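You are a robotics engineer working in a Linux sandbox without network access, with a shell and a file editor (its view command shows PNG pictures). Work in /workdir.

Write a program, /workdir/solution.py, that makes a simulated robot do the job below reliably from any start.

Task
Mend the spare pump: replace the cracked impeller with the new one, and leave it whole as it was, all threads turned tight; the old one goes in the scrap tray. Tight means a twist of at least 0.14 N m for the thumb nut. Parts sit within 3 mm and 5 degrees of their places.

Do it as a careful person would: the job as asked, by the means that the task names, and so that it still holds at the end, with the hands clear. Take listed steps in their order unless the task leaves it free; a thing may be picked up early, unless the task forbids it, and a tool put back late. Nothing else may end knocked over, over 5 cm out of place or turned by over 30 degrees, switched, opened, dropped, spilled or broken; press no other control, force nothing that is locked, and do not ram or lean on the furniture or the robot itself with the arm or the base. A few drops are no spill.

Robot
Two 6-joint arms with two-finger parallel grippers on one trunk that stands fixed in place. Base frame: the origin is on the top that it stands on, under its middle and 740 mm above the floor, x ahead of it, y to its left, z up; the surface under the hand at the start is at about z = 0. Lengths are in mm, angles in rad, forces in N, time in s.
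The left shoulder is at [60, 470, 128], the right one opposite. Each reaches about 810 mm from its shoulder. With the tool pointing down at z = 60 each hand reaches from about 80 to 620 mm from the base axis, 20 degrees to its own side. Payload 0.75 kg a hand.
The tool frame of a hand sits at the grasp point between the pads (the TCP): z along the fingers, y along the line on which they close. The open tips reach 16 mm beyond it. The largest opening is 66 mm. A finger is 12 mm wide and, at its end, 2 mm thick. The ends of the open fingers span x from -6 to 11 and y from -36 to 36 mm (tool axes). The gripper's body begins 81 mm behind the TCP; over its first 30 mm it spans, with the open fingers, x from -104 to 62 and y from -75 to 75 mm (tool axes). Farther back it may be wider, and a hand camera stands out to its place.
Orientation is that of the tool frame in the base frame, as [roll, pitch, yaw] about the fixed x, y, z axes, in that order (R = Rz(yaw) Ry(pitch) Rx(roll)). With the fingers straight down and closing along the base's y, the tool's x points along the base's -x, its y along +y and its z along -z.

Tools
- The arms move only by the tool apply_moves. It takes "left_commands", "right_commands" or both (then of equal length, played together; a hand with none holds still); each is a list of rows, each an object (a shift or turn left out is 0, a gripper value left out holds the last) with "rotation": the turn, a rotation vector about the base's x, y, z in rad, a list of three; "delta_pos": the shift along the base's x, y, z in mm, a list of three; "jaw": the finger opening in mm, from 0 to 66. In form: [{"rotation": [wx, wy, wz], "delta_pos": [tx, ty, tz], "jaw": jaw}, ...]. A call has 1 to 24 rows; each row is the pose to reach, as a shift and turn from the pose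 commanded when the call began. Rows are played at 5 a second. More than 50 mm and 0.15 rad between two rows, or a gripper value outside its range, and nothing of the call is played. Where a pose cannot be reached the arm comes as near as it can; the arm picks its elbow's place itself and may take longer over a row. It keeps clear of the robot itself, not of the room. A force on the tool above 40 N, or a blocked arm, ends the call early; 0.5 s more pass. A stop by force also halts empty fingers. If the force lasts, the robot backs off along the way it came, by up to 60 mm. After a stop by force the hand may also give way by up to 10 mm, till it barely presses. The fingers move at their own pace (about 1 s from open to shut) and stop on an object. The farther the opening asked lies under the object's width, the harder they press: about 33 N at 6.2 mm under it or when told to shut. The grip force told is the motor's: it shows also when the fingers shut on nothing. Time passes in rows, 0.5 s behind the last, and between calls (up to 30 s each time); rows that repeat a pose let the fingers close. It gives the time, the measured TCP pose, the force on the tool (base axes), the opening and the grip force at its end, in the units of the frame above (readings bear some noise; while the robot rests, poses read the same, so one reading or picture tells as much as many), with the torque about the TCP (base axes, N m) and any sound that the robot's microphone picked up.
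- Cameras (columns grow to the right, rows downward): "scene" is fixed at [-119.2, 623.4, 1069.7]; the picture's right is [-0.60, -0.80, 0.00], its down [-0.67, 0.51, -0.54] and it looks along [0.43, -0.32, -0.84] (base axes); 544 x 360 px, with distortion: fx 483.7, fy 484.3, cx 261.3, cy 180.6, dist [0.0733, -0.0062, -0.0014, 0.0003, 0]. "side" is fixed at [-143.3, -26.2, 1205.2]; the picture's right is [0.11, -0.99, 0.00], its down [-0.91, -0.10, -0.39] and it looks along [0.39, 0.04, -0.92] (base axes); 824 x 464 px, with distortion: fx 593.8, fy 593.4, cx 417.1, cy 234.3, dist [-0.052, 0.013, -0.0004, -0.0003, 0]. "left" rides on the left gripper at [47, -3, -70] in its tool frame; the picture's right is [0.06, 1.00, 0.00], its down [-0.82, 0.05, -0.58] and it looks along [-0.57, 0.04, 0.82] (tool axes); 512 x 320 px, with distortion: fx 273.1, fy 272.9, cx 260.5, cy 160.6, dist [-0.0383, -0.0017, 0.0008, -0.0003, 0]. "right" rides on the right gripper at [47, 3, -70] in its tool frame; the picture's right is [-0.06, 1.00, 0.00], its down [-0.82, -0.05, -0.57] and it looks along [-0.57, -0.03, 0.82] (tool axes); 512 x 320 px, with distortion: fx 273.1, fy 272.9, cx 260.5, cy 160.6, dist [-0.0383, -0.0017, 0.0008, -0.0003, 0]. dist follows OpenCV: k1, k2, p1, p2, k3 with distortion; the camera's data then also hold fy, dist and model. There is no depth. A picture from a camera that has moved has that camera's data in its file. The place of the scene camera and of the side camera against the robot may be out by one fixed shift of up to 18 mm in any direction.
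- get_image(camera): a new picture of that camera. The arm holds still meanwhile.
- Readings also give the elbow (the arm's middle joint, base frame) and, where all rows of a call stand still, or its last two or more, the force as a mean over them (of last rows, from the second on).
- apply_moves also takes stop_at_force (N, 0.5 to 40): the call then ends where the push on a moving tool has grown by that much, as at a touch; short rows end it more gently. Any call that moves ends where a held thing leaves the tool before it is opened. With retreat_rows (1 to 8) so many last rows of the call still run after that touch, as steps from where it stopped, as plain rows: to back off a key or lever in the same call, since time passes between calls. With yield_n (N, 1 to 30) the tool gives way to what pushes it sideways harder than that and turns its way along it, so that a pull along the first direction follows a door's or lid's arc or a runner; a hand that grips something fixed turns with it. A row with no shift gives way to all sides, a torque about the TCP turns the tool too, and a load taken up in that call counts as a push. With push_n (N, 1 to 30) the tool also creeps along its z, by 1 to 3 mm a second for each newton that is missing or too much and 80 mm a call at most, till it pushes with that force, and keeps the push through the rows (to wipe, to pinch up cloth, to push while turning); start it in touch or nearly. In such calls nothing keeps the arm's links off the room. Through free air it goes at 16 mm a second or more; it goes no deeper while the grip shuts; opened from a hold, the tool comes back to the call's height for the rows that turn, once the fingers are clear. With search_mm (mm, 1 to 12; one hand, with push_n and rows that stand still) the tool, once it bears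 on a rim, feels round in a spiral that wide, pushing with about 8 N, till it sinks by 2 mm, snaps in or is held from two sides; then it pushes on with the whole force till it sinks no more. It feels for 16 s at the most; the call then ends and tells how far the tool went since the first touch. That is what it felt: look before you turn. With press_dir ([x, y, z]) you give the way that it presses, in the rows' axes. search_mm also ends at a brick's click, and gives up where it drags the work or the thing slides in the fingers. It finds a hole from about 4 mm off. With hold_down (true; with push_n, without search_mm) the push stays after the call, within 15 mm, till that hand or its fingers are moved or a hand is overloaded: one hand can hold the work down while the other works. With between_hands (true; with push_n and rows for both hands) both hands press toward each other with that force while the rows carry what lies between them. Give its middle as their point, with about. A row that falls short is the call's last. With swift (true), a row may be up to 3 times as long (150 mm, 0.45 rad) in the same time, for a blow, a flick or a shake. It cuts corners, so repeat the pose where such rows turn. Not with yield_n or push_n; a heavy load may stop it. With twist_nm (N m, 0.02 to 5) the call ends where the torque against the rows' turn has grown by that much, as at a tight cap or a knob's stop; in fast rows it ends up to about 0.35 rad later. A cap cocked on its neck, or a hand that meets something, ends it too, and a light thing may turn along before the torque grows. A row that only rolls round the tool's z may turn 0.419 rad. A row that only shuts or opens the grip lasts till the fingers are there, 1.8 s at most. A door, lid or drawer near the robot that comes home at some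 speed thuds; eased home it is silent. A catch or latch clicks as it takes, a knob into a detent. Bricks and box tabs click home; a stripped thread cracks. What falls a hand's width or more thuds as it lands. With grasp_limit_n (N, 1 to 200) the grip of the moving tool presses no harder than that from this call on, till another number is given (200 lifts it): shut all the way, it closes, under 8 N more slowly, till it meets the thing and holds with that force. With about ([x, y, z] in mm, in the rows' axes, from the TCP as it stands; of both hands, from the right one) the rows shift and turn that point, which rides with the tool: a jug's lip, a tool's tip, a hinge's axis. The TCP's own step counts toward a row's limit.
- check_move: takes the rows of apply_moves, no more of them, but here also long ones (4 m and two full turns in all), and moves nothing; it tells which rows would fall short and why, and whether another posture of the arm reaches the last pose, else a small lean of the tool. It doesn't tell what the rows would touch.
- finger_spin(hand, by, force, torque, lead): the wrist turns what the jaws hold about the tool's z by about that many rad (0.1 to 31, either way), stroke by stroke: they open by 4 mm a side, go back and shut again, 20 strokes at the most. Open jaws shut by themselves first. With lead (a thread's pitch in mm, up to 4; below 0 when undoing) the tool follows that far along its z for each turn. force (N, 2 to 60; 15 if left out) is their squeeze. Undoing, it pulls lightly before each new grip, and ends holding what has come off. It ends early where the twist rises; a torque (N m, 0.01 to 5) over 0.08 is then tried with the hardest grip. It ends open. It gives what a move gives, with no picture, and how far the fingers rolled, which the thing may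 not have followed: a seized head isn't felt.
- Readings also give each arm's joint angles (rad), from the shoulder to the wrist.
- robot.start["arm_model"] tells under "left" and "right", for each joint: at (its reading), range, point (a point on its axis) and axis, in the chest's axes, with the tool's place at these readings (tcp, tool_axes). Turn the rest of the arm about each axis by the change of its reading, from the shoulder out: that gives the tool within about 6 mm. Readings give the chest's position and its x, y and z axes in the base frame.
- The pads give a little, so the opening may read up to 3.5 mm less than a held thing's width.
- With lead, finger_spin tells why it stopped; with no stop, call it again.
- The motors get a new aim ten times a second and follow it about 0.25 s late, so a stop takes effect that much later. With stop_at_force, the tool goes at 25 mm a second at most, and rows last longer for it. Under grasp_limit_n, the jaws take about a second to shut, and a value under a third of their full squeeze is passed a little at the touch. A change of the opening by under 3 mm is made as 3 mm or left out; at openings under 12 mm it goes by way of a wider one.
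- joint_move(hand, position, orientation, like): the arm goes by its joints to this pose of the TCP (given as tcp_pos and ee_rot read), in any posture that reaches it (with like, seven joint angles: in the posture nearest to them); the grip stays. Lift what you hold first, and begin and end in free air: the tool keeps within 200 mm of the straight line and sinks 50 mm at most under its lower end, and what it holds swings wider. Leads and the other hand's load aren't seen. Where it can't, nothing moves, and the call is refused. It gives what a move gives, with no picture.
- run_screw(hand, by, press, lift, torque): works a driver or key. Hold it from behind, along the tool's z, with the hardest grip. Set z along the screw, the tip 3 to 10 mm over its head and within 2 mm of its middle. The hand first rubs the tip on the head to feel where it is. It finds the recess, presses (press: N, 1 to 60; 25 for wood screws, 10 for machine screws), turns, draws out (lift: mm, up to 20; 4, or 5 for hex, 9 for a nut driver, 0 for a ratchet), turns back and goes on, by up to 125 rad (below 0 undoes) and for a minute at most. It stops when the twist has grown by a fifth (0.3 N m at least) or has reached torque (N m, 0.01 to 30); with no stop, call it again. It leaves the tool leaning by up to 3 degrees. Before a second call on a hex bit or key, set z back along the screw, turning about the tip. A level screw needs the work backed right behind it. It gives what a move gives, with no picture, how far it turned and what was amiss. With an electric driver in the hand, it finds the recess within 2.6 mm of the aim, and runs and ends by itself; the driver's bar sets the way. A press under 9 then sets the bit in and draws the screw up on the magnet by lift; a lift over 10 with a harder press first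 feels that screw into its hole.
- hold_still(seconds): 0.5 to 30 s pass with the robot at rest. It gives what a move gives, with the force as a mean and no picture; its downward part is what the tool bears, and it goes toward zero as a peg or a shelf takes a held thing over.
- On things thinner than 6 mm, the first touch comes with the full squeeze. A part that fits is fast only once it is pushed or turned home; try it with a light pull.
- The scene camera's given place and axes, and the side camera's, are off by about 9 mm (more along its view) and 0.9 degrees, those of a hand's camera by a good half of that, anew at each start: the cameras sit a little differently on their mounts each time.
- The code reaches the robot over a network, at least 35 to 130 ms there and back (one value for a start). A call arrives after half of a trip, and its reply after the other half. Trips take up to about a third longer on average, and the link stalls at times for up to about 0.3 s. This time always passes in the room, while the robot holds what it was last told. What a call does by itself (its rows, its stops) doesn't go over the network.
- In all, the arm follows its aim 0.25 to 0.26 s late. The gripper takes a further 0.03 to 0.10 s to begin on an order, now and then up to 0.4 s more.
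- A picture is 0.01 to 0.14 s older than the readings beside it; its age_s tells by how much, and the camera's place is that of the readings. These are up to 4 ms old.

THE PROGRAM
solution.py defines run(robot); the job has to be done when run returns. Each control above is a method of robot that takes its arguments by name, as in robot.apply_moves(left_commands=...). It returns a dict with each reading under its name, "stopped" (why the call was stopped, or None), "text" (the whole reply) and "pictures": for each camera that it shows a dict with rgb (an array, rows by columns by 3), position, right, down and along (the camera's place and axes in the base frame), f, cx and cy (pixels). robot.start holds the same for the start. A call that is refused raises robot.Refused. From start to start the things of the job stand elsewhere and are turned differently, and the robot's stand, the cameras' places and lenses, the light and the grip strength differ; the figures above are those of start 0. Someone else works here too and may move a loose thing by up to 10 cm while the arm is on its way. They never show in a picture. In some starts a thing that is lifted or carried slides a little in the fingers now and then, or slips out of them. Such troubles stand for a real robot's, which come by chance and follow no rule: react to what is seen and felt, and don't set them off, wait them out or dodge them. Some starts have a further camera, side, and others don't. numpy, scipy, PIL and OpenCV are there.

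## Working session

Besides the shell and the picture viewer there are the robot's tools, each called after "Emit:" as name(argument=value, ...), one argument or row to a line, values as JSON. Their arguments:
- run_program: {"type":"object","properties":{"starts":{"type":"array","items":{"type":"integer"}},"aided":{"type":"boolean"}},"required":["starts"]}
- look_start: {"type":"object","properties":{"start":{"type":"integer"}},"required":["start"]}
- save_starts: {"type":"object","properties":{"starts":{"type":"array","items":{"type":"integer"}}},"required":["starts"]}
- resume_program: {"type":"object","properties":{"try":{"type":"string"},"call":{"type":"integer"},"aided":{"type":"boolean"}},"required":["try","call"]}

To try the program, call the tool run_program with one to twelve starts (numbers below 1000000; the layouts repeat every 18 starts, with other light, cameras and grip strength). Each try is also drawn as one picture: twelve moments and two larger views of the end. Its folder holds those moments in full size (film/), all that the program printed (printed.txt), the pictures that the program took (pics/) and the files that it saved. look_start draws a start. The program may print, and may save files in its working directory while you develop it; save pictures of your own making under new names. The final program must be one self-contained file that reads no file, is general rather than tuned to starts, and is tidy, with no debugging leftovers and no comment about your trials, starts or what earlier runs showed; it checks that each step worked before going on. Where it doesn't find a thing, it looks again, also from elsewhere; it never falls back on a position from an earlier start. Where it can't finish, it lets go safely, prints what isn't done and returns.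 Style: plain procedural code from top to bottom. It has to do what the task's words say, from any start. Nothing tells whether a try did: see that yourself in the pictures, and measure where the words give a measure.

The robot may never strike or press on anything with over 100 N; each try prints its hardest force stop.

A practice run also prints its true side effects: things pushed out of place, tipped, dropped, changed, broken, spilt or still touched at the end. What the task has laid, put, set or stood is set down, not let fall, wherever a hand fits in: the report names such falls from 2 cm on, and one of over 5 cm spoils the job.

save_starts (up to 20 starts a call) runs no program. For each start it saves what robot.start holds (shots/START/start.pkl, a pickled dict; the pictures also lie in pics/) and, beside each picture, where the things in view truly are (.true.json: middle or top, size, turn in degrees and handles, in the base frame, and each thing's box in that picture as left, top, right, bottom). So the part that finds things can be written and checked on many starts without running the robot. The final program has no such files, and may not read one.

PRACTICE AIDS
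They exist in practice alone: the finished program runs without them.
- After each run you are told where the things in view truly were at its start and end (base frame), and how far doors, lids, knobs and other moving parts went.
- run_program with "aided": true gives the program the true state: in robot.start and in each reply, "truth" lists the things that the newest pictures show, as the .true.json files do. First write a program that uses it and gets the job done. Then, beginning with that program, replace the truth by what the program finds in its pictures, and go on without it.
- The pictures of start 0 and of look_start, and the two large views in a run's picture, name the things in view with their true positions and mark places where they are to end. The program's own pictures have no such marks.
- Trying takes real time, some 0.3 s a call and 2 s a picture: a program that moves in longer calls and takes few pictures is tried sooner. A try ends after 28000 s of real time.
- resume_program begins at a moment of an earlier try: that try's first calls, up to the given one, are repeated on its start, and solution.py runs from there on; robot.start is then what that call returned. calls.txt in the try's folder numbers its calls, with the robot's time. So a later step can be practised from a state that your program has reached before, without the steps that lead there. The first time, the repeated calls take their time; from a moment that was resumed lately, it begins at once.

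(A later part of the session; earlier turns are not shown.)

```bash
cd /workdir && cat src/40_arm.py src/50_calib.py
```

```text
# ---------------------------------------------------------------- the arm

def arm(joints):
    """The tool's pose at these joint angles, and its Jacobian (turn first, then shift)."""
    pose, axes, points = shift(*S.chest), [], []
    for angle, index in zip(joints, JOINTS):
        axis = np.array(S.model["axis"][index]) / norm(S.model["axis"][index])
        point = np.array(S.model["point"][index])
        axes.append(pose[:3, :3] @ axis)
        points.append(apply(pose, point))
        rotation = turn(axis * (angle - S.model["at"][index]))
        pose = pose @ frame(rotation, point - rotation @ point)
    pose = pose @ frame(turn(rotvec(np.array(S.model["tool_axes"]).T)), S.model["tcp"])
    return pose, np.vstack([np.transpose(axes), np.cross(axes, pose[:3, 3] - np.array(points)).T])


def difference(goal, pose):
    return np.r_[rotvec(goal[:3, :3] @ pose[:3, :3].T), goal[:3, 3] - pose[:3, 3]]


def true_pose(joints):
    """Where the tool really is at these joint readings."""
    return S.correction @ arm(joints + S.offsets)[0]


def hand():
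    return true_pose(S.joints)


def outward(point):
    """The direction from the shoulder to a point: the hand's yaw with the wrist in mid range."""
    return np.arctan2(point[1] - S.shoulder[1], point[0] - S.shoulder[0])


def hand_at(position, twist):
    """The tool pointing down, with the wrist turned by the twist from mid range."""
    return hand_down(position, outward(position) + twist)


def slanted(pose, slant):
    """An upright pose of the hand, swung about its pads so that the fingers slant away from the camera."""
    pads = shift(2.5, 0, 10)
    return pose @ shift(z=10) @ frame(turn([0, -slant, 0])) @ inv(pads) if slant else pose


def twist_of(pose):
    return wrap(hand_yaw(pose) - outward(pose[:3, 3]))


def joints_for(goal, near=None):
    """The joint readings that put the tool at the goal, or None where it is out of reach."""
    goal = inv(S.correction) @ goal
    if near is None:
        near = np.array([-outward(goal[:3, 3]), 0.1, 1.7, 0, 1.35, twist_of(goal)])
    joints = near + S.offsets
    for _ in range(25):
        pose, jacobian = arm(joints)
        error = difference(goal, pose)
        if norm(error * [200, 200, 200, 1, 1, 1]) < 0.01:
            joints = joints - S.offsets
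            joints[5] = wrap(joints[5])
            return joints if np.all(joints > S.limits[:, 0]) and np.all(joints < S.limits[:, 1]) else None
        step = np.linalg.solve(jacobian, error)
        joints = joints + step * min(1, 0.4 / np.abs(step).max())
    return None


def joints_at(goal):
    joints = joints_for(goal)
    if joints is None:
        raise Failed("a pose is out of the arm's reach")
    return joints


def leaned(goal):
    """The pose with the fingers leaning outward by as little as brings it well into reach."""
    out = outward(goal[:3, 3])
    for angle in np.arange(0, 0.85, 0.04):
        pose = frame(turn([angle * np.sin(out), -angle * np.cos(out), 0]) @ goal[:3, :3], goal[:3, 3])
        joints = joints_for(pose)
        if joints is not None and joints[2] > 0.5:
            return pose
    raise Failed("a pose is out of the arm's reach")


def read(reply):
    """Take in the readings of a reply."""
    S.reply = reply
    S.joints = np.array(reply["left_joint angles"])[JOINTS]
    S.opening = reply["left_opening"]
    return reply


def has_slipped():
    return S.opening < S.width - 4


def command(rows, aim=None, **options):
    """Play rows that leave the left arm's motors with this aim. Returns why they were stopped, or None."""
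    reply = read(S.robot.apply_moves(left_commands=rows, **options))
    stopped = reply["stopped"] or ("out of reach" if "out of reach" in reply["text"] else None)
    if stopped or "push_n" in options:
        S.aim = S.joints
    elif aim is not None:
        S.aim = aim
    if S.held and has_slipped():
        raise Slipped(f"the {S.held} slipped out of the fingers")
    return stopped


def play(path, jaw=None, **options):
    """Move through a list of joint angles: the motors' aim changes by as much as the readings are to."""
    aims = [S.aim]
    for aim in np.array(path) + S.aim - S.joints:
        step, change = difference(arm(aim)[0], arm(aims[-1])[0]), np.abs(aim - aims[-1])
        rows = change[5] / 0.4 if change[:5].max() < 1e-6 else max(norm(step[:3]) / 0.14, norm(step[3:]) / 45)
        aims += list(np.linspace(aims[-1], aim, int(rows) + 2)[1:])
    for first in range(1, len(aims), 20):
        steps = [difference(arm(aim)[0], arm(S.aim)[0]) for aim in aims[first:first + 20]]
        rows = [{"rotation": step[:3].tolist(), "delta_pos": step[3:].tolist()} for step in steps]
        if jaw is not None:
            rows[0]["jaw"] = jaw
        stopped = command(rows, aims[first + len(rows) - 1], **options)
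        if stopped:
            return stopped
    return None


def move(goal, step=30.0, jaw=None, **options):
    """Move the tool in a straight line. Returns why it was stopped, or None."""
    start, end = hand(), joints_at(goal)
    count = int(max(norm(goal[:3, 3] - start[:3, 3]) / step, np.abs(end - S.joints).max() / 0.08)) + 1
    path = []
    for part in np.arange(1, count + 1) / count:
        joints = S.joints + part * (end - S.joints)
        pose = true_pose(joints)
        pose[:3, 3] = start[:3, 3] + part * (goal[:3, 3] - start[:3, 3])
        on_line = joints_for(pose, joints)
        path.append(joints if on_line is None else on_line)
    return play(path, jaw, **options)


def go(goal, step=30.0, jaw=None):
    """Move through free air to within a few millimetres of a pose."""
    for _ in range(3):
        if move(goal, step, jaw):
            raise Failed("the arm met something on its way")
        error = difference(goal, hand())
        if norm(error[3:]) < 8 and norm(error[:3]) < 0.04:
            return
    if norm(error[3:]) > 25:
        raise Failed("the arm does not get where it is sent")


def line_up(goal, depth=TIP, within=0.6):
    """Bring the point this deep along the fingers over its goal.

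    Each try ends with the same short way down, so the joints' friction always pulls the same way
    and the arm trails its aim by a known amount.
    """
    target = joints_at(goal)
    away = joint_step(9) + SHAKE
    for attempt in range(9):
        aim = S.joints + (target - S.joints) * (1 if attempt < 2 else 0.7)
        if play([aim + away * part for part in (1, 1, 0.6, 0.3, 0.1, 0)]):
            raise Failed("the arm met something on its way")
        error = difference(goal @ shift(z=depth), hand() @ shift(z=depth))
        if norm(error[3:5]) < within + 0.08 * attempt and abs(error[5]) < 2.5 and norm(error[:3]) < 0.012:
            break
    S.sag, S.aim = SAG, S.joints + SAG - away / 2


def joint_step(rise):
    """The change of the joints that raises the tool by so much."""
    return np.linalg.solve(arm(S.joints + S.offsets)[1], [0, 0, 0, 0, 0, rise])


def climb(rise, step=10.0, **options):
    """Move straight up, or down if the rise is negative."""
    goal = shift(z=rise) @ hand()
    return move(leaned(goal) if joints_for(goal) is None else goal, step, **options)


def lower_to(height):
    """Creep down to a height of the tool. Returns whether it got there without a touch."""
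    for _ in range(6):
        left = hand()[2, 3] - height
        if left < 0.7:
            return True
        if climb(-max(left - 1.5, 0.7 * left, 1.0), 4, stop_at_force=10):
            break
    return hand()[2, 3] - height < 2


def roll(angle, rest=None, **options):
    """Turn the wrist clockwise from above. Given a pose, the other joints are first aimed to come to rest there."""
    wrist = np.eye(6)[5]
    start = S.joints if rest is None else S.joints + (joints_at(rest) + S.sag - S.aim) * (1 - wrist)
    return play([start, start - angle * wrist], **options)


def slacken():
    """Take the push off: aim the motors so that the hand would rest where it is."""
    play([2 * S.joints + S.sag - S.aim])


def set_jaw(opening):
    command([{"jaw": opening}] * 3)
    return S.opening


def held_shape():
    return placed(PARTS[S.held].shape, hand() @ S.grip) if S.held else []


def look():
    """A picture from the hand camera, with its calibrated pose and the fingers blanked out."""
    view = make_view(S.robot.get_image(camera="left")["pictures"]["left"])
    view.joints, view.opening, view.held = S.joints, S.opening, held_shape()
    return aim_view(view) if S.mount is not None else view


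def aim_view(view):
    view.pose = true_pose(view.joints) @ S.mount
    fingers = np.zeros(view.blind.shape, np.uint8)
    for side in (-1, 1):
        corners = project(view, apply(inv(S.mount), finger_corners(view.opening, side)))
        outer = corners[1] + 20 * (corners[0] - corners[1])
        inner = corners[3] + 20 * (corners[4] - corners[3])
        cv2.fillPoly(fingers, [np.round([outer, *corners[1:4], inner]).astype(np.int32)], 1)
    view.fingers = fingers
    view.blind = np.maximum(view.blind, cv2.dilate(fingers, np.ones((7, 7), np.uint8)))
    return view


# ---------------------------------------------------------------- calibration

def calibrate_mount(views, stated):
    """Where the camera sits on the hand, from the outline of the fingers in its pictures."""
    def finger_edges(view, mount):
        points, normals = [], []
        for side in (-1, 1):
            corners = finger_corners(view.opening, side)
            for start, end, count in zip(corners, corners[1:], (24, 1, 8, 24)):
                points.append(start + (np.arange(count)[:, None] + 1) / (count + 1) * (end - start))
                way = np.diff(project(view, apply(inv(mount), [start, end])), axis=0)[0]
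                normals.append(np.tile(side * np.array([-way[1], way[0]]) / norm(way), (count, 1)))
        return apply(inv(mount), np.vstack(points)), np.vstack(normals)

    across = np.arange(-12, 12.1, 1.0)
    moves = np.stack(np.meshgrid(across, across, 2 * across), -1).reshape(-1, 3)
    score = 0
    for view in views:
        points, normals = finger_edges(view, stated)
        uv = project(view, points - moves[:, None])
        bright = cv2.GaussianBlur(view.colour[..., 0], (0, 0), 1.5)
        score = score + np.clip(sample(bright, uv + 2 * normals) - sample(bright, uv - 2 * normals), -0.5, 0.5).mean(1)
    six = np.r_[0, 0, 0, moves[score.argmax()]]
    for reach in (6, 3, 2):
        seen = []
        for view in views:
            points, normals = finger_edges(view, stated @ nudge(six))
            steps = np.arange(-reach - 1, reach + 1.01, 0.25)
            line = project(view, points)[:, None] + normals[:, None] * steps[:, None]
            profile = np.exp(sample(view.colour[..., 0], line))
            rise = profile[:, 8:] - profile[:, :-8]
            edge = line[np.arange(len(line)), rise.argmax(1) + 4]
            seen.append((view, edge, normals, (rise.max(1) > 15) & (sample(view.blind, edge, 1) < 0.1)))

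        def gaps(six):
            mount = stated @ nudge(six)
            return np.concatenate([six[:3] / 0.01] + [
                ((project(view, finger_edges(view, mount)[0]) - edge) * normals).sum(1)[good]
                for view, edge, normals, good in seen])

        fit = least_squares(gaps, six, loss="cauchy", f_scale=reach / 4, x_scale=[0.01] * 3 + [1] * 3)
        six = fit.x
    if np.mean(np.abs(fit.fun) < 1) < 0.7:
        raise Failed("the hand camera does not show the fingers clearly")
    return stated @ nudge(six)


def calibrate_arm():
    """Fit the joints' offsets and the pump's place to all sightings of the pump so far."""
    def gaps(values):
        pump = shift(*values[6:8]) @ spin(values[8])
        out = [values[:6] / [0.02, 0.02, 0.02, 0.06, 0.06, 0.06]]
        for joints, camera in S.sightings:
            error = difference(pump @ camera @ shift(z=100), arm(joints + values[:6])[0] @ S.mount @ shift(z=100))
            out.append(error / ([0.004] * 3 + [0.8] * 3))
        return np.concatenate(out)

    fit = least_squares(gaps, np.r_[S.offsets, S.pump[:2, 3], heading(S.pump)], loss="soft_l1",
                        x_scale=[0.01] * 6 + [1, 1, 0.01])
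    S.offsets, S.pump, S.correction = fit.x[:6], shift(*fit.x[6:8]) @ spin(fit.x[8]), frame()
    return fit.fun[6:].reshape(-1, 6)


def fit_pump(view, pose, turn_slack, shift_slack, reach, others=()):
    """Fit the pump to a picture; the slacks are taken about a point at the housing's top."""
    pivot = shift(z=120)
    shape = placed(pump_shape(), inv(pivot))
    start = slide_onto_edges(view, shape, pose @ pivot, reach, others)
    reaches = (10, 8, 6, 4, 3, 2) if reach > 15 else (5, 3, 2)
    found, share = fit_shape(view, shape, start, [turn_slack] * 3 + [shift_slack] * 3, others, reaches, pose @ pivot)
    return found @ inv(pivot), share


def rings(radii, heights, count=24):
    angle = np.arange(count) * 2 * np.pi / count
    return np.array([(r * np.cos(a), r * np.sin(a), z) for r in radii for z in heights for a in angle])


def fixed_views():
    """The pictures of the fixed cameras at the start."""
    pictures = S.robot.start["pictures"]
    return {camera: make_view(pictures[camera]) for camera in ("side", "scene") if camera in pictures}


def wood_colour(view):
    warm = view.colour[..., 1]
    return np.median(view.colour[(warm > 0.45) & (warm < 1.0)], 0)


def pump_candidates(view):
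    """Places where a picture has a white body on a dark disc amid wood, with scores, the best first."""
    bright, warm = view.colour[..., 0], view.colour[..., 1]
    wood_bright, wood_warm = wood_colour(view)[:2]
    plain = np.clip((wood_warm - warm - 0.05) / 0.25, 0, 1)
    light = np.clip((bright - wood_bright + 0.65) / 0.3, 0, 1)
    maps = [(plain * light).astype(np.float32), (plain * (1 - light)).astype(np.float32), (1 - plain).astype(np.float32)]
    surfaces = [np.vstack([rings((20, 30), (123,)), rings((36,), (95, 110))]),
                np.vstack([rings((44, 52), (84,)), rings((58,), (79,))]), rings((78, 95), (18,))]
    scored = []
    for x in np.arange(0, 600, 80.0):
        for y in np.arange(-400, 700, 80.0):
            patch = np.stack(np.meshgrid(x + np.arange(0, 80, 4.0), y + np.arange(0, 80, 4.0), [0.0]), -1).reshape(-1, 3)
            score = 1
            for image, points in zip(maps, surfaces):
                points = points[~hidden(points, view.pose[:3, 3] - patch.mean(0), pump_shape())]
                uv = pixels(view, patch[:, None] + points)
                clear = 1 - sample(view.blind, uv, 1)
                score = score * (sample(image, uv) * clear).sum(1) / np.maximum(clear.sum(1), 0.7 * len(points) + 1)
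            scored.append((score.max(), patch[score.argmax()]))
    best = []
    for score, place in sorted(scored, key=lambda entry: -entry[0]):
        if score > 0.2 and all(norm(place - other) > 60 for _, other in best):
            best.append((score, place))
    return best[:3]


def recognise_pump(view):
    """The pump's pose in a picture whose camera pose is known only roughly, or None."""
    best, best_share = None, 0.62
    for _, place in pump_candidates(view):
        sight = place + [0, 0, 110] - view.pose[:3, 3]
        trials = [shift(*(place + sight / norm(sight) * along)) @ spin(yaw)
                  for along in (0, -18, 18) for yaw in np.arange(0, 2 * np.pi, np.pi / 12)]
        rough = [fit_shape(view, placed(pump_shape(), shift(z=-110)), pose @ shift(z=110), [0.1] * 3 + [20] * 3,
                           reaches=(10, 6, 3)) for pose in trials]
        for pose, _ in sorted(rough, key=lambda trial: -trial[1])[:4]:
            pose, share = fit_pump(view, pose @ shift(z=-110), 0.1, 20, 16)
            if share > best_share and pose[2, 2] > 0.97 and abs(apply(pose, [0, 0, 110])[2] - 110) < 45:
                best, best_share = pose, share
        if best is not None:
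            break
    return best


def viewpoint(target, yaw, height):
    """A pose of the hand from which the target shows just ahead of the fingertips."""
    back = 0.36 * (height + 70 - target[2]) - 47
    return hand_down([target[0] - back * np.cos(yaw), target[1] - back * np.sin(yaw), height], yaw)


def find_pump(start):
    """Find the pump with the fixed cameras, then with the hand's, and calibrate on it."""
    stated = inv(hand()) @ make_view(start["pictures"]["left"]).pose
    guesses = [guess for view in fixed_views().values() for guess in pump_candidates(view)]
    places = [place for _, place in sorted(guesses, key=lambda guess: -guess[0])[:2]]
    places += [np.array([x, y, 0.0]) for x in (200, 330) for y in (130, 280, -20)]
    high = max(hand()[2, 3], 310)
    for place in places:
        goal = viewpoint(place + [0, 0, 100], outward(place) + 0.6, high)
        if joints_for(goal) is None or norm(goal[:2, 3]) < 150:
            continue
        go(goal)
        if S.mount is None:
            set_jaw(30)
            narrow = look()
            set_jaw(66)
            S.mount = calibrate_mount([make_finger_view(start), narrow, look()], stated)
        view = look()
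        pose = recognise_pump(view)
        if pose is not None:
            break
    else:
        raise Failed("the pump was not found")
    S.pump = shift(*apply(pose, [0, 0, 110])[:2]) @ spin(heading(pose))
    S.sightings = [(view.joints, inv(pose) @ view.pose)]
    calibrate_arm()
    views = [view]
    for turn_by, height in ((1.5, 290), (2.6, 240), (0.0, 210), (-1.2, 290), (-2.5, 240)):
        centre = apply(S.pump, [0, 0, 100])
        go(viewpoint(centre, outward(centre) + turn_by, height))
        views.append(look())
        pose, share = fit_pump(views[-1], S.pump, 0.03, 8, 24)
        if share > 0.62:
            S.sightings.append((S.joints, inv(pose) @ views[-1].pose))
            calibrate_arm()
    if len(S.sightings) < 4:
        raise Failed("the pump does not show clearly enough to calibrate on")
    return [aim_view(view) for view in views]


def make_finger_view(start):
    view = make_view(start["pictures"]["left"])
    view.opening = start["left_opening"]
    return view


def sight_pump():
    """Look at the pump and correct the hand's pose by it. Returns the picture."""
    view = look()
    for reach in (6, 20):
        pose, share = fit_pump(view, S.pump, 0.004, 2.0, reach, held_shape())
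        if share > 0.55:
            S.correction = S.at_pump = S.pump @ inv(pose) @ S.correction
            return aim_view(view)
    raise Failed("the pump does not show where it was")


def begin(robot):
    """Set up the state, and take the right hand out of the way."""
    start = robot.start
    S.robot, S.model, S.chest = robot, start["arm_model"]["left"], start["chest position"]
    S.shoulder = np.array(S.model["point"][0][:2])
    S.limits = np.array(S.model["range"])[JOINTS] + [0.1, -0.1]
    S.offsets, S.correction, S.at_pump, S.mount, S.held = np.zeros(6), frame(), frame(), None, None
    S.seats = {name: item.seat for name, item in PARTS.items()}
    S.places, S.tray, S.idle, S.width = {}, None, [], 0
    S.fitted = {name: seat for name, seat in S.seats.items() if name != "new impeller"}
    read(start)
    S.sag, S.aim = SAG, S.joints + SAG
    away = np.array([260, -470, 325]) - start["right_tcp_pos"]
    if away[1] < -50:
        read(robot.apply_moves(right_commands=[{"delta_pos": (away * k / 16).tolist()} for k in range(1, 17)]))
```

```bash
cd /workdir && cat src/60_table.py; sed -n 1,330p src/70_steps.py
```

```text
# ---------------------------------------------------------------- the table

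TWISTS = np.linspace(-2.7, 2.7, 13)
CELL = 4.0
TABLE = np.stack(np.meshgrid(np.arange(-120, 640, CELL), np.arange(-400, 720, CELL), 0, indexing="ij"), -1)[:, :, 0]


def from_above(views, height=0.0):
    """Brightness, warmth and green of a level plane, as the median of the views (nan: not seen)."""
    points = (TABLE + [0, 0, height]).reshape(-1, 3)
    layers = []
    for view in views:
        uv = pixels(view, points)
        unseen = sample(view.blind, uv, 1) > 0.1
        unseen[~unseen] = hidden(points[~unseen], view.pose[:3, 3], placed(pump_shape(), S.pump) + view.held)
        layers.append(np.ma.array(sample(view.colour, uv), mask=np.tile(unseen[:, None], 3)))
    return np.ma.median(np.ma.stack(layers), 0).filled(np.nan).T.reshape((3,) + TABLE.shape[:2])


def survey(views):
    """Map the table before the leaflet and the wall, its bare wood, and the tall things as posts (x, y, radius, height)."""
    bright, warm, green = from_above(views)
    typical = (warm > 0.45) & (green > 0)
    S.wood = np.median([bright[typical], warm[typical], green[typical]], 1)
    light, warmer = bright > S.wood[0] - 0.55, warm - S.wood[1]
    pale = light & (warmer < -0.32) & (TABLE[..., 0] > 150) & (norm(TABLE - S.pump[:3, 3], axis=2) > 85)
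    blobs = ndimage.label(ndimage.binary_opening(pale, iterations=1))[0]
    nearest_seen = ndimage.distance_transform_edt(np.isnan(bright), return_distances=False, return_indices=True)
    pale = np.maximum.accumulate(((blobs > 0) & (np.bincount(blobs.ravel())[blobs] > 300))[tuple(nearest_seen)])
    wood = ndimage.median_filter(light & (warmer > -0.42) & (green > -0.05) & ~pale, 3)
    S.open, S.room = ~pale, CELL * ndimage.distance_transform_edt(np.pad(wood, 1))[1:-1, 1:-1]
    # The leaflet stands on its front edge and leans back, away from the robot.
    foot = TABLE[pale & ~ndimage.binary_erosion(pale, border_value=1)]
    S.posts = [(x + 0.5 * height - 20, y, 0, height) for x, y, _ in foot for height in (40, 110, 190, 270)]
    S.posts += [(0, 0, 46, 110), (0, 0, 18, 600), (*S.shoulder, 105, 40), (*S.shoulder, 65, 200)]


def posts(without=None):
    """Everything that stands on the table."""
    steps = np.linspace(-1, 1, 9)
    square = np.array([(x, y) for x in steps for y in steps if 1 in (abs(x), abs(y))])
    pump = [(0, 0, 58, DECK - 4), (0, 0, 26 if S.fitted else 5, 115)] + [(x, y, 10, PLATE - 4) for x, y in 66 * square]
    pump += [(*stud_pose(index)[:2, 3], 11 if "housing" in S.fitted else 3, 140) for index in range(3)]
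    if "housing" in S.fitted:
        pump += [(0, 0, 36, 118), (0, 0, 13, 152), (-53, 0, 15, 113)]
    loose = [(*pose[:2, 3], PARTS[name].radius, PARTS[name].height) for name, pose in S.places.items() if name != without]
    tray = [(*apply(S.tray, [x, y, 0])[:2], 8, 28) for x, y in square * [62, 47] if S.tray is not None]
    return np.array(S.posts + [(*apply(S.pump, [x, y, 0])[:2], r, h) for x, y, r, h in pump] + loose + tray)


def clearance(position, twist, around, slant=0.0):
    """How far the hand, pointing down or slanting, stays from the posts around it."""
    ahead, aside = ((around[:, :2] - position[:2]) @ turn([0, 0, outward(position) + twist])[:2, :2]).T
    least = 200.0
    for rise, back, front, half in HAND_BOXES:
        side = np.array([(x, z) for x in (back, front) for z in (rise, rise + 50)]) @ turn([0, 0, -slant])[:2, :2]
        out = np.array([np.maximum(side[:, 0].min() - ahead, ahead - side[:, 0].max()), np.abs(aside) - half])
        gaps = norm(np.maximum(out, 0), axis=0) + np.minimum(out.max(0), 0) - around[:, 2]
        least = np.min(gaps[around[:, 3] > position[2] + side[:, 1].min() - 4], initial=least)
    return least


def way_clearance(start, end, twist, around):
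    """The least clearance of the hand on a level way, from over the start to the end."""
    way = np.linspace([*start[:2], end[2]], end, int(norm(end[:2] - start[:2]) / 40) + 2)
    return min(clearance(point, twist, around) for point in way)


def within_reach(pose, slant):
    """Whether the arm can work in an upright pose, or in that pose slanted without crowding its own shoulder."""
    pose = slanted(pose, slant)
    return ((not slant or norm(apply(pose, [0, 0, -150])[:2] - S.shoulder) > 210)
            and all(joints_for(shift(z=rise) @ pose) is not None for rise in (-10, 60)))


def best_twist(position, twists, around, slant=0.0, back=0.0, may_lean=False):
    """The twist with the most room for the hand at a position, or this far back from it, and on the way there.

    Returns the twist and that room. There is none out of reach, unless the hand may lean to get there.
    """
    rooms = []
    for twist in twists:
        pose = hand_at(position, twist) @ shift(back)
        room = min(25, clearance(pose[:3, 3], twist_of(pose), around, slant),
                   way_clearance(S.pump[:3, 3], np.r_[pose[:2, 3], 185], twist_of(pose), around))
        rooms.append(room if may_lean or within_reach(pose, slant) else -99)
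    best = np.argmax(rooms - 1.5 * np.abs(np.array(twists) - twist_of(hand())))
    return twists[best], rooms[best]


def free_spot(name, slant=0.0, elbow_room=0.0):
    """A pose of the hand for setting a part down on bare wood, near the pump and clear of everything.

    With elbow room, the place is to be about that far from the tall things.
    """
    item, around = PARTS[name], posts(name)
    for margin, back, band in ((15, 0, 150), (12, -60, 170), (5, -70, 180)):
        spots = TABLE[::3, ::3][S.room[::3, ::3] > item.radius + margin]
        spots = spots[np.abs(norm(spots[:, :2] - S.shoulder, axis=1) - 360) < band]
        spots = spots[(spots[:, 0] > back) & (spots[:, 1] < 480)]
        spots = spots[np.array([level_at(spot) == 0 for spot in spots], bool)]
        apart = norm(spots[:, None, :2] - around[:, :2], axis=2) - around[:, 2]
        gaps = apart.min(1) - item.radius
        worth = np.minimum(gaps, 50 if name == "housing" else 42) - 0.2 * norm(spots - S.pump[:3, 3], axis=1)
        worth += np.minimum(apart[:, around[:, 3] > 70].min(1), elbow_room)
        for index in np.argsort(-worth):
            position = spots[index] + [0, 0, item.grip]
            if gaps[index] > margin:
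                twist, room = best_twist(position, TWISTS, around, slant)
                if room > margin + 3:
                    return hand_at(position, twist)
    raise Failed(f"there is no free place for the {name}")


def patches(colour, inside, least):
    """Places where a colour (+1; other colours -1, not seen 0) fills an outline and ends there, the best first."""
    rim = ndimage.binary_dilation(inside, iterations=5) & ~ndimage.binary_dilation(inside, iterations=2)
    score = sum(sign * cv2.filter2D(colour.astype(np.float32), -1, mask / mask.sum(), borderType=cv2.BORDER_CONSTANT)
                for sign, mask in ((0.5, inside), (-0.5, rim)))
    peaks = (score == ndimage.maximum_filter(score, 9)) & (score > least)
    return sorted(zip(score[peaks], map(tuple, TABLE[peaks])), reverse=True)


def tray_in(views):
    """The pose of the red tray, or None."""
    green = from_above(views, 22)[2]
    red = np.nan_to_num(np.clip((-0.07 - green) / 0.05, -1, 1))
    x, y = np.mgrid[-26:27, -26:27] * CELL
    found = []
    for yaw in np.arange(0, np.pi, np.pi / 18):
        inside = (np.abs(x * np.cos(yaw) + y * np.sin(yaw)) < 65) & (np.abs(y * np.cos(yaw) - x * np.sin(yaw)) < 50)
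        found += [(score, place, yaw) for score, place in patches(red, inside, 0.65)]
    if not found:
        return None
    _, place, yaw = max(found)
    return shift(*place) @ spin(yaw)


def blue_patches(views):
    warm = from_above(views, 8)[1]
    disc = np.hypot(*np.mgrid[-12:13, -12:13] * CELL) < 24
    return [place for _, place in patches(np.nan_to_num(np.clip((-0.05 - warm) / 0.1, -1, 1)), disc, 0.55)]


# ---------------------------------------------------------------- handling a part

def travel(goal, jaw=None):
    """Go up, across and down to a pose; by way of the pump where tall things hinder the way or the wrist's turn."""
    height = OVER_ALL + (PARTS[S.held].grip if S.held else TIP)
    start, now, twist, tall = hand()[:3, 3], twist_of(hand()), twist_of(goal), np.array(S.posts)

    def go_above(place, twist):
        go(leaned(hand_at([*place[:2], max(height, place[2])], np.clip(twist, -2.75, 2.75))))

    if norm(goal[:2, 3] - start[:2]) > 15 or abs(twist - now) > 0.4:
        if start[2] < height - 8:
            go_above(start, now)
        if abs(twist - now) > 0.4:
            if min(clearance(hand()[:3, 3], between, tall) for between in np.linspace(now, twist, 30)) < 15:
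                go_above(S.pump[:3, 3], now)
            if roll(now - twist):
                raise Failed("the hand met something as it turned")
        if way_clearance(hand()[:3, 3], np.r_[goal[:2, 3], max(height, goal[2, 3])], twist, tall) < 0:
            go_above(S.pump[:3, 3], twist)
        if goal[2, 3] < height - 8:
            go_above(goal[:3, 3], twist)
    go(goal, jaw=jaw)


def over(name, pose, twist, gap=6.0):
    """The hand over a standing part, with a gap between the part's top and the fingertips."""
    return hand_at(pose[:3, 3] + [0, 0, PARTS[name].height + gap + TIP], twist)


def grasp(name):
    """Shut the fingers. Returns whether they hold something as wide as the part."""
    S.width = set_jaw(0)
    return abs(S.width - PARTS[name].width) < 2.5


def release(name):
    S.held = None
    set_jaw(np.clip(S.width + 8, PARTS[name].jaw, 66.0))


def back_off(name):
    """Open the fingers and draw them up off a part."""
    S.held = None
    slacken()
    release(name)
    climb(PARTS[name].height - PARTS[name].grip + TIP + 16)


def close_on(name, pose, twist):
    """Come down round a standing part and grip it. Returns whether that worked."""
    line_up(over(name, pose, twist))
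    if lower_to(pose[2, 3] + PARTS[name].grip) and grasp(name):
        S.held, S.grip = name, inv(hand()) @ pose
        S.grip[1, 3] = 0
        return True
    back_off(name)
    return False


def fit_grip(view):
    """Measure how the held part sits between the pads. Returns how well it shows there."""
    pads = shift(z=10)
    shape = placed(PARTS[S.held].shape, inv(pads) @ S.grip)
    best, shown = hand() @ pads, 0.4
    for slide in (0, 4, -4, 8):
        pose, share = fit_shape(view, shape, hand() @ pads @ shift(z=slide), [0.01, 0.04, 0.08, 2.0, 0.4, 1.5],
                                reaches=(10, 6, 4, 3, 2))
        if share > shown + 0.1:
            best, shown = pose, share
    S.grip = inv(hand()) @ best @ inv(pads) @ S.grip
    return shown


def height_over(level):
    """How far the held part's underside is above a level."""
    return (hand() @ S.grip)[2, 3] - level


def feel_down(level):
    """Lower the held part in short steps till it bears on something. Returns how far above the level it then is."""
    free = np.clip(S.reply["left_force"][2], 2, 4)
    for _ in range(25):
        if climb(-np.clip(0.5 * height_over(level), 2.5, 5), 1.5) or S.reply["left_force"][2] > free + 4.5:
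            break
        if height_over(level) < -12:
            break
    return height_over(level)


# ---------------------------------------------------------------- parts on the table

def tilt_of(pose):
    return np.arccos(np.clip(pose[2, 2], -1, 1))


def middle_of(name, pose):
    """The point of the table under a part."""
    return apply(pose, [0, 0, PARTS[name].middle]) * [1, 1, 0]


def slide_on_table(view, shape, pose, reach, others):
    """The pose moved over the table to where the shape's outline meets the most contrast."""
    moved, eye = slide_onto_edges(view, shape, pose, reach, others), view.pose[:3, 3]
    moved[:3, 3] = eye + (moved[:3, 3] - eye) * (pose[2, 3] - eye[2]) / (moved[2, 3] - eye[2])
    return moved


def showing(view, name, pose, share):
    """How well a part shows in a pose: the share of its edges that are seen, or nothing where its colours are wrong."""
    def colour(points):
        uv = pixels(view, points)
        seen = sample(view.blind, uv, 1) < 0.1
        return np.median(sample(view.colour, uv)[seen], 0) if seen.mean() > 0.25 else np.full(3, np.nan)

    item = PARTS[name]
    if "impeller" in name:
        bright, warm, green = colour(apply(pose, rings([18], [1.5])))
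        brown = bright + 3 * green < S.wood[0] + 3 * S.wood[2] - 0.1 and warm > 0.2 and green > -0.12
        # Face down it shows little but its rim, which an upright one has too.
        return share * (0.8 if tilt_of(pose) > 0.5 else 1) * (warm < -0.05 if name == "new impeller" else brown)
    if name == "housing":
        # Its three bosses look much alike, so the outlet has to be as pale as the top.
        outlet = colour(apply(pose, [(-x, y, 27) for x in (48, 52, 56) for y in (-3, 0, 3)]))
        return share * (not np.any(np.abs(outlet - colour(apply(pose, rings([28], [39])))) > [0.45, 0.2, 0.2]))
    # The small parts may have faint edges on the wood, but they are yellower than anything round them,
    # and their holes are dark.
    inside, outside = (colour(apply(pose, [0, 0, item.middle]) + rings([k * item.radius], [0])) for k in (0.55, 1.8))
    eye = apply(inv(pose), view.pose[:3, 3])
    end, hole = (item.height - 1 + item.bored, item.bored) if eye[2] > 0 else (0, True)
    centre, face = (colour(apply(pose, rings([radius], [end]))) for radius in (1, 5.5))
    wrong = abs(eye[2]) > 0.35 * norm(eye) and (centre[0] < face[0] - 0.25) != hole
    return (share + 0.2 - 0.3 * wrong) * (inside[2] > max(outside[2] + 0.06, 0.13))


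def fit_resting(view, name, poses, reach):
    """Fit a part that rests near one of these poses. Returns its pose and how well it shows."""
    item, others, trials = PARTS[name], placed(pump_shape(), S.pump), []
    for pose in poses:
        spot = shift(*middle_of(name, pose))
        on_end = tilt_of(pose) < 0.5 or (tilt_of(pose) > 3 and name in SMALL)
        shape = placed(item.shape if on_end else item.lying, inv(spot) @ pose)
        for start in (spot, slide_on_table(view, shape, spot, reach, others)):
            moved, share = fit_shape(view, shape, start, [0.005, 0.005, 0.3, 5, 5, 0.2], others)
            found = moved @ inv(spot) @ pose
            trials.append((found, showing(view, name, found, share)))
    return max(trials, key=lambda trial: trial[1])


def level_at(place):
    """The height of what lies under a place: the housing, the pump's deck or plate, the tray's floor or the table."""
    x, y, _ = apply(inv(S.pump), place)
    if np.hypot(x, y) < 57:
        return NUT_SEAT if np.hypot(x, y) < 35 and "housing" in S.fitted else DECK
    return PLATE if max(abs(x), abs(y)) < 75 else 4 if in_tray(place) else 0


def ways_to_rest(name, place, turns):
    """The poses in which a part may rest at a place."""
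    item, here, poses = PARTS[name], shift(*place[:2], level_at(place)), []
    for tilt, height in [(0, item.middle), *item.tilts]:
        lying = shift(z=height) @ frame(turn([0, tilt, 0])) @ shift(z=-item.middle) @ spin(np.pi / 4)
        alike, count = (1, turns // 2) if 0 < tilt < 3 else (item.symmetry, max(turns // item.symmetry, 1))
        poses += [here @ spin(2 * np.pi * k / count / alike) @ lying for k in range(count)]
    return poses


def gap_to_others(name, place):
    """How far a place is from the nearest of the other parts."""
    poses = {**S.places, **{other: S.pump @ pose for other, pose in S.fitted.items()}}
    return min(norm(middle_of(other, pose)[:2] - place[:2]) for other, pose in poses.items() if other != name)


def likely_places(view, name, near, radius):
    """Places round a point where a picture shows the outline of a part, the best first."""
    spots = np.vstack([TABLE[::9, ::9][S.open[::9, ::9]], apply(S.pump, rings([24, 46], [0], 6))])
    found = []
    for spot in spots[norm(spots[:, :2] - near[:2], axis=1) < radius]:
        spot[2] = level_at(spot)
        if sample(view.blind, pixels(view, [spot]), 1) < 0.1:
            reach = 24 * view.focal[0] / norm(spot - view.pose[:3, 3])
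            pose, share = fit_resting(view, name, ways_to_rest(name, spot, 6), reach)
            found.append((share, middle_of(name, pose)))
    places, least = [], 0.15 if "impeller" in name else 0.45
    for share, place in sorted(found, key=lambda entry: -entry[0]):
        new = all(norm(place - other) > PARTS[name].radius + 5 for other in places)
        if share > least and new and gap_to_others(name, place) > 15:
            places.append(place)
    return places


def yellow_places(name, near):
    """Roughly where the fixed cameras show small yellow things that were not there at the start.

    They look twice, with the arm in two places. Near places that no other part accounts for come first.
    """
    def yellow(view):
        return cv2.GaussianBlur(view.colour[..., 2], (0, 0), 1.2)

    gains = []
    for position in (S.pump[:3, 3] + [0, 0, 220], [-40, 220, 220]):
        travel(leaned(hand_at(position, 0)))
        for camera, before in fixed_views().items():
            now = make_view(S.robot.get_image(camera=camera)["pictures"][camera])
            gain = yellow(now) - np.maximum(cv2.dilate(yellow(before), np.ones((5, 5))), wood_colour(before)[2])
            gains.append(sample(gain, pixels(now, TABLE + [0, 0, 8]), 0))
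    gain = np.max(gains, 0)
    places = TABLE[(gain == ndimage.maximum_filter(gain, 17)) & (gain > 0.06) & S.open]
    return sorted(places, key=lambda place: norm(place - near) - 8 * min(gap_to_others(name, place), 45))


def look_over(name, place):
    """Look at a place from close above, with all of the part in view. Returns whether it is there, and notes its pose."""
    item, seen = PARTS[name], False
    for gap in [70, 25] if name in SMALL else [67 + 0.4 * item.radius]:
        position = over(name, shift(*place[:2], level_at(place)), 0, gap)[:3, 3]
        for back in item.radius - 8 + np.array([0, 0.4, 0.8]) * (gap + 40):
            twist, room = best_twist(position, TWISTS, posts(name), back=back, may_lean=True)
            if room > 12:
                break
        if room < 3 or norm(place[:2] - S.shoulder) > 715:
            break
        travel(leaned(hand_at(position, twist) @ shift(back)), 66 if gap > 50 else item.jaw)
        pose, share = fit_resting(look(), name, ways_to_rest(name, place, 24), 20)
        place = middle_of(name, pose)
        seen = share > 0.6 and gap_to_others(name, place) > 15
        if not seen:
            break
        S.places[name] = pose
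    return seen


def search(name, centre, height, radius):
    """Look for a part round a point, from several sides. Returns whether it was found."""
    for twist in (0.0, 2.1, -2.1):
        eye = viewpoint(centre, outward(centre) + twist, height)
        room = way_clearance(S.pump[:3, 3], eye[:3, 3], twist_of(eye), np.array(S.posts))
        if 200 < norm(eye[:2, 3] - S.shoulder) < 640 and room > 15:
            travel(leaned(eye), 66)
            if any(look_over(name, place) for place in likely_places(look(), name, centre, radius)[:2]):
                return True
    return False


def locate(name):
    """Find a part on the table: where it was last, where the fixed cameras hint at it, or anywhere round the pump."""
    S.correction, last = frame(), middle_of(name, S.places[name])
    if look_over(name, last):
        return
    if name in SMALL and any(search(name, place, 190, 70) for place in yellow_places(name, last)):
        return
    if not search(name, last, 215, 150) and not search(name, S.pump[:3, 3], 290, 330):
        raise Failed(f"the {name} was not found")


def twists_for(name, pose):
    """The twists of the wrist with which a standing part may be gripped."""
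    if PARTS[name].symmetry > 4:
        return TWISTS
    if name == "housing":
        low, high = sweep(name)
        twists = heading(inv(S.pump) @ pose) + outward(S.pump[:3, 3]) + np.linspace(low + 0.2, high - 0.2, 13)
    else:
        twists = heading(pose) + np.arange(4) * np.pi / 2
    return [twist for twist in wrap(twists - outward(pose[:3, 3])) if abs(twist) < 2.75]


def set_down(goal):
    """Bring the held part over a pose of the hand and lower it. Returns whether it came to bear there."""
    level = (goal @ S.grip)[2, 3]
    travel(shift(z=34) @ goal)
    go(shift(z=10) @ goal, 10)
    return feel_down(level) < 6


def opening_for(name, pose):
    """The opening with which to come for a part that has fallen."""
    return min(2 * PARTS[name].radius + 14, 66) if tilt_of(pose) > 0.5 else PARTS[name].jaw + 5


def way_to_shift(name):
    """How to grip a part that has fallen over, stands too near to something or is too far for an upright hand.

    Returns the room for the hand, its twist, the slants for taking and for leaving the part, and the slant that is to
    have room where it is left. Swinging the slant turns the part toward upright; else it is only carried.
    """
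    pose, ways = S.places[name], []
    around = posts(name) + [0, 0, max(opening_for(name, pose) - 36, 0) / 2, 0]
    position, tilt = grip_point(name, pose), tilt_of(pose)
    part = min(tilt / (SLANTS[0] - SLANTS[1]), 1)
    along = np.clip(wrap(np.arctan2(pose[1, 2], pose[0, 2]) - outward(position) + [np.pi, 0]), -2.75, 2.75)
    carrying = along if 0.5 < tilt < 3 and name not in SMALL else np.linspace(-2.7, 2.7, 25)
    for slant, other, lengthwise in zip(SLANTS, SLANTS[::-1], along):
        if tilt > 0.5:
            twists = TWISTS if tilt > 3 else [lengthwise]
            twist, room = best_twist(position, twists, around, part * slant)
            ways.append((room + 60 * (room > 8), room, twist, part * slant, part * other, part * other))
            twist, room = best_twist(position, twists, around)
            ways.append((room + 30 * (room > 8), room, twist, 0, 0, slant))
        for share in (0.5, 1):
            twist, room = best_twist(position, carrying, around, share * slant)
            ways.append((room - 4 * share, room, twist) + (share * slant,) * 3)
    return max(ways)[1:]


def grip_point(name, pose):
    """Where the TCP of an upright hand belongs for the pads to take a part across its middle."""
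    place = middle_of(name, pose)
    return place + [0, 0, level_at(place) + PARTS[name].pads + 10]


def put_right(name):
    """Take a part to a free place, and turn it toward upright on the way if there is room for that."""
    item, seen = PARTS[name], S.places[name]
    for _ in range(2):
        pose = S.places[name] = seen
        room, twist, slant, other, room_for = way_to_shift(name)
        if room < -15:
            raise Failed(f"there is no room to grip the {name}")
        travel(slanted(hand_at(grip_point(name, pose), twist), slant) @ shift(z=-35), opening_for(name, pose))
        view = look()
        seen, share = fit_resting(view, name, [pose], 16)
        if share > 0.5:
            pose = seen
            break
        seen, share = fit_resting(view, name, ways_to_rest(name, middle_of(name, pose), 24), 16)
        if share < 0.6:
            break
```

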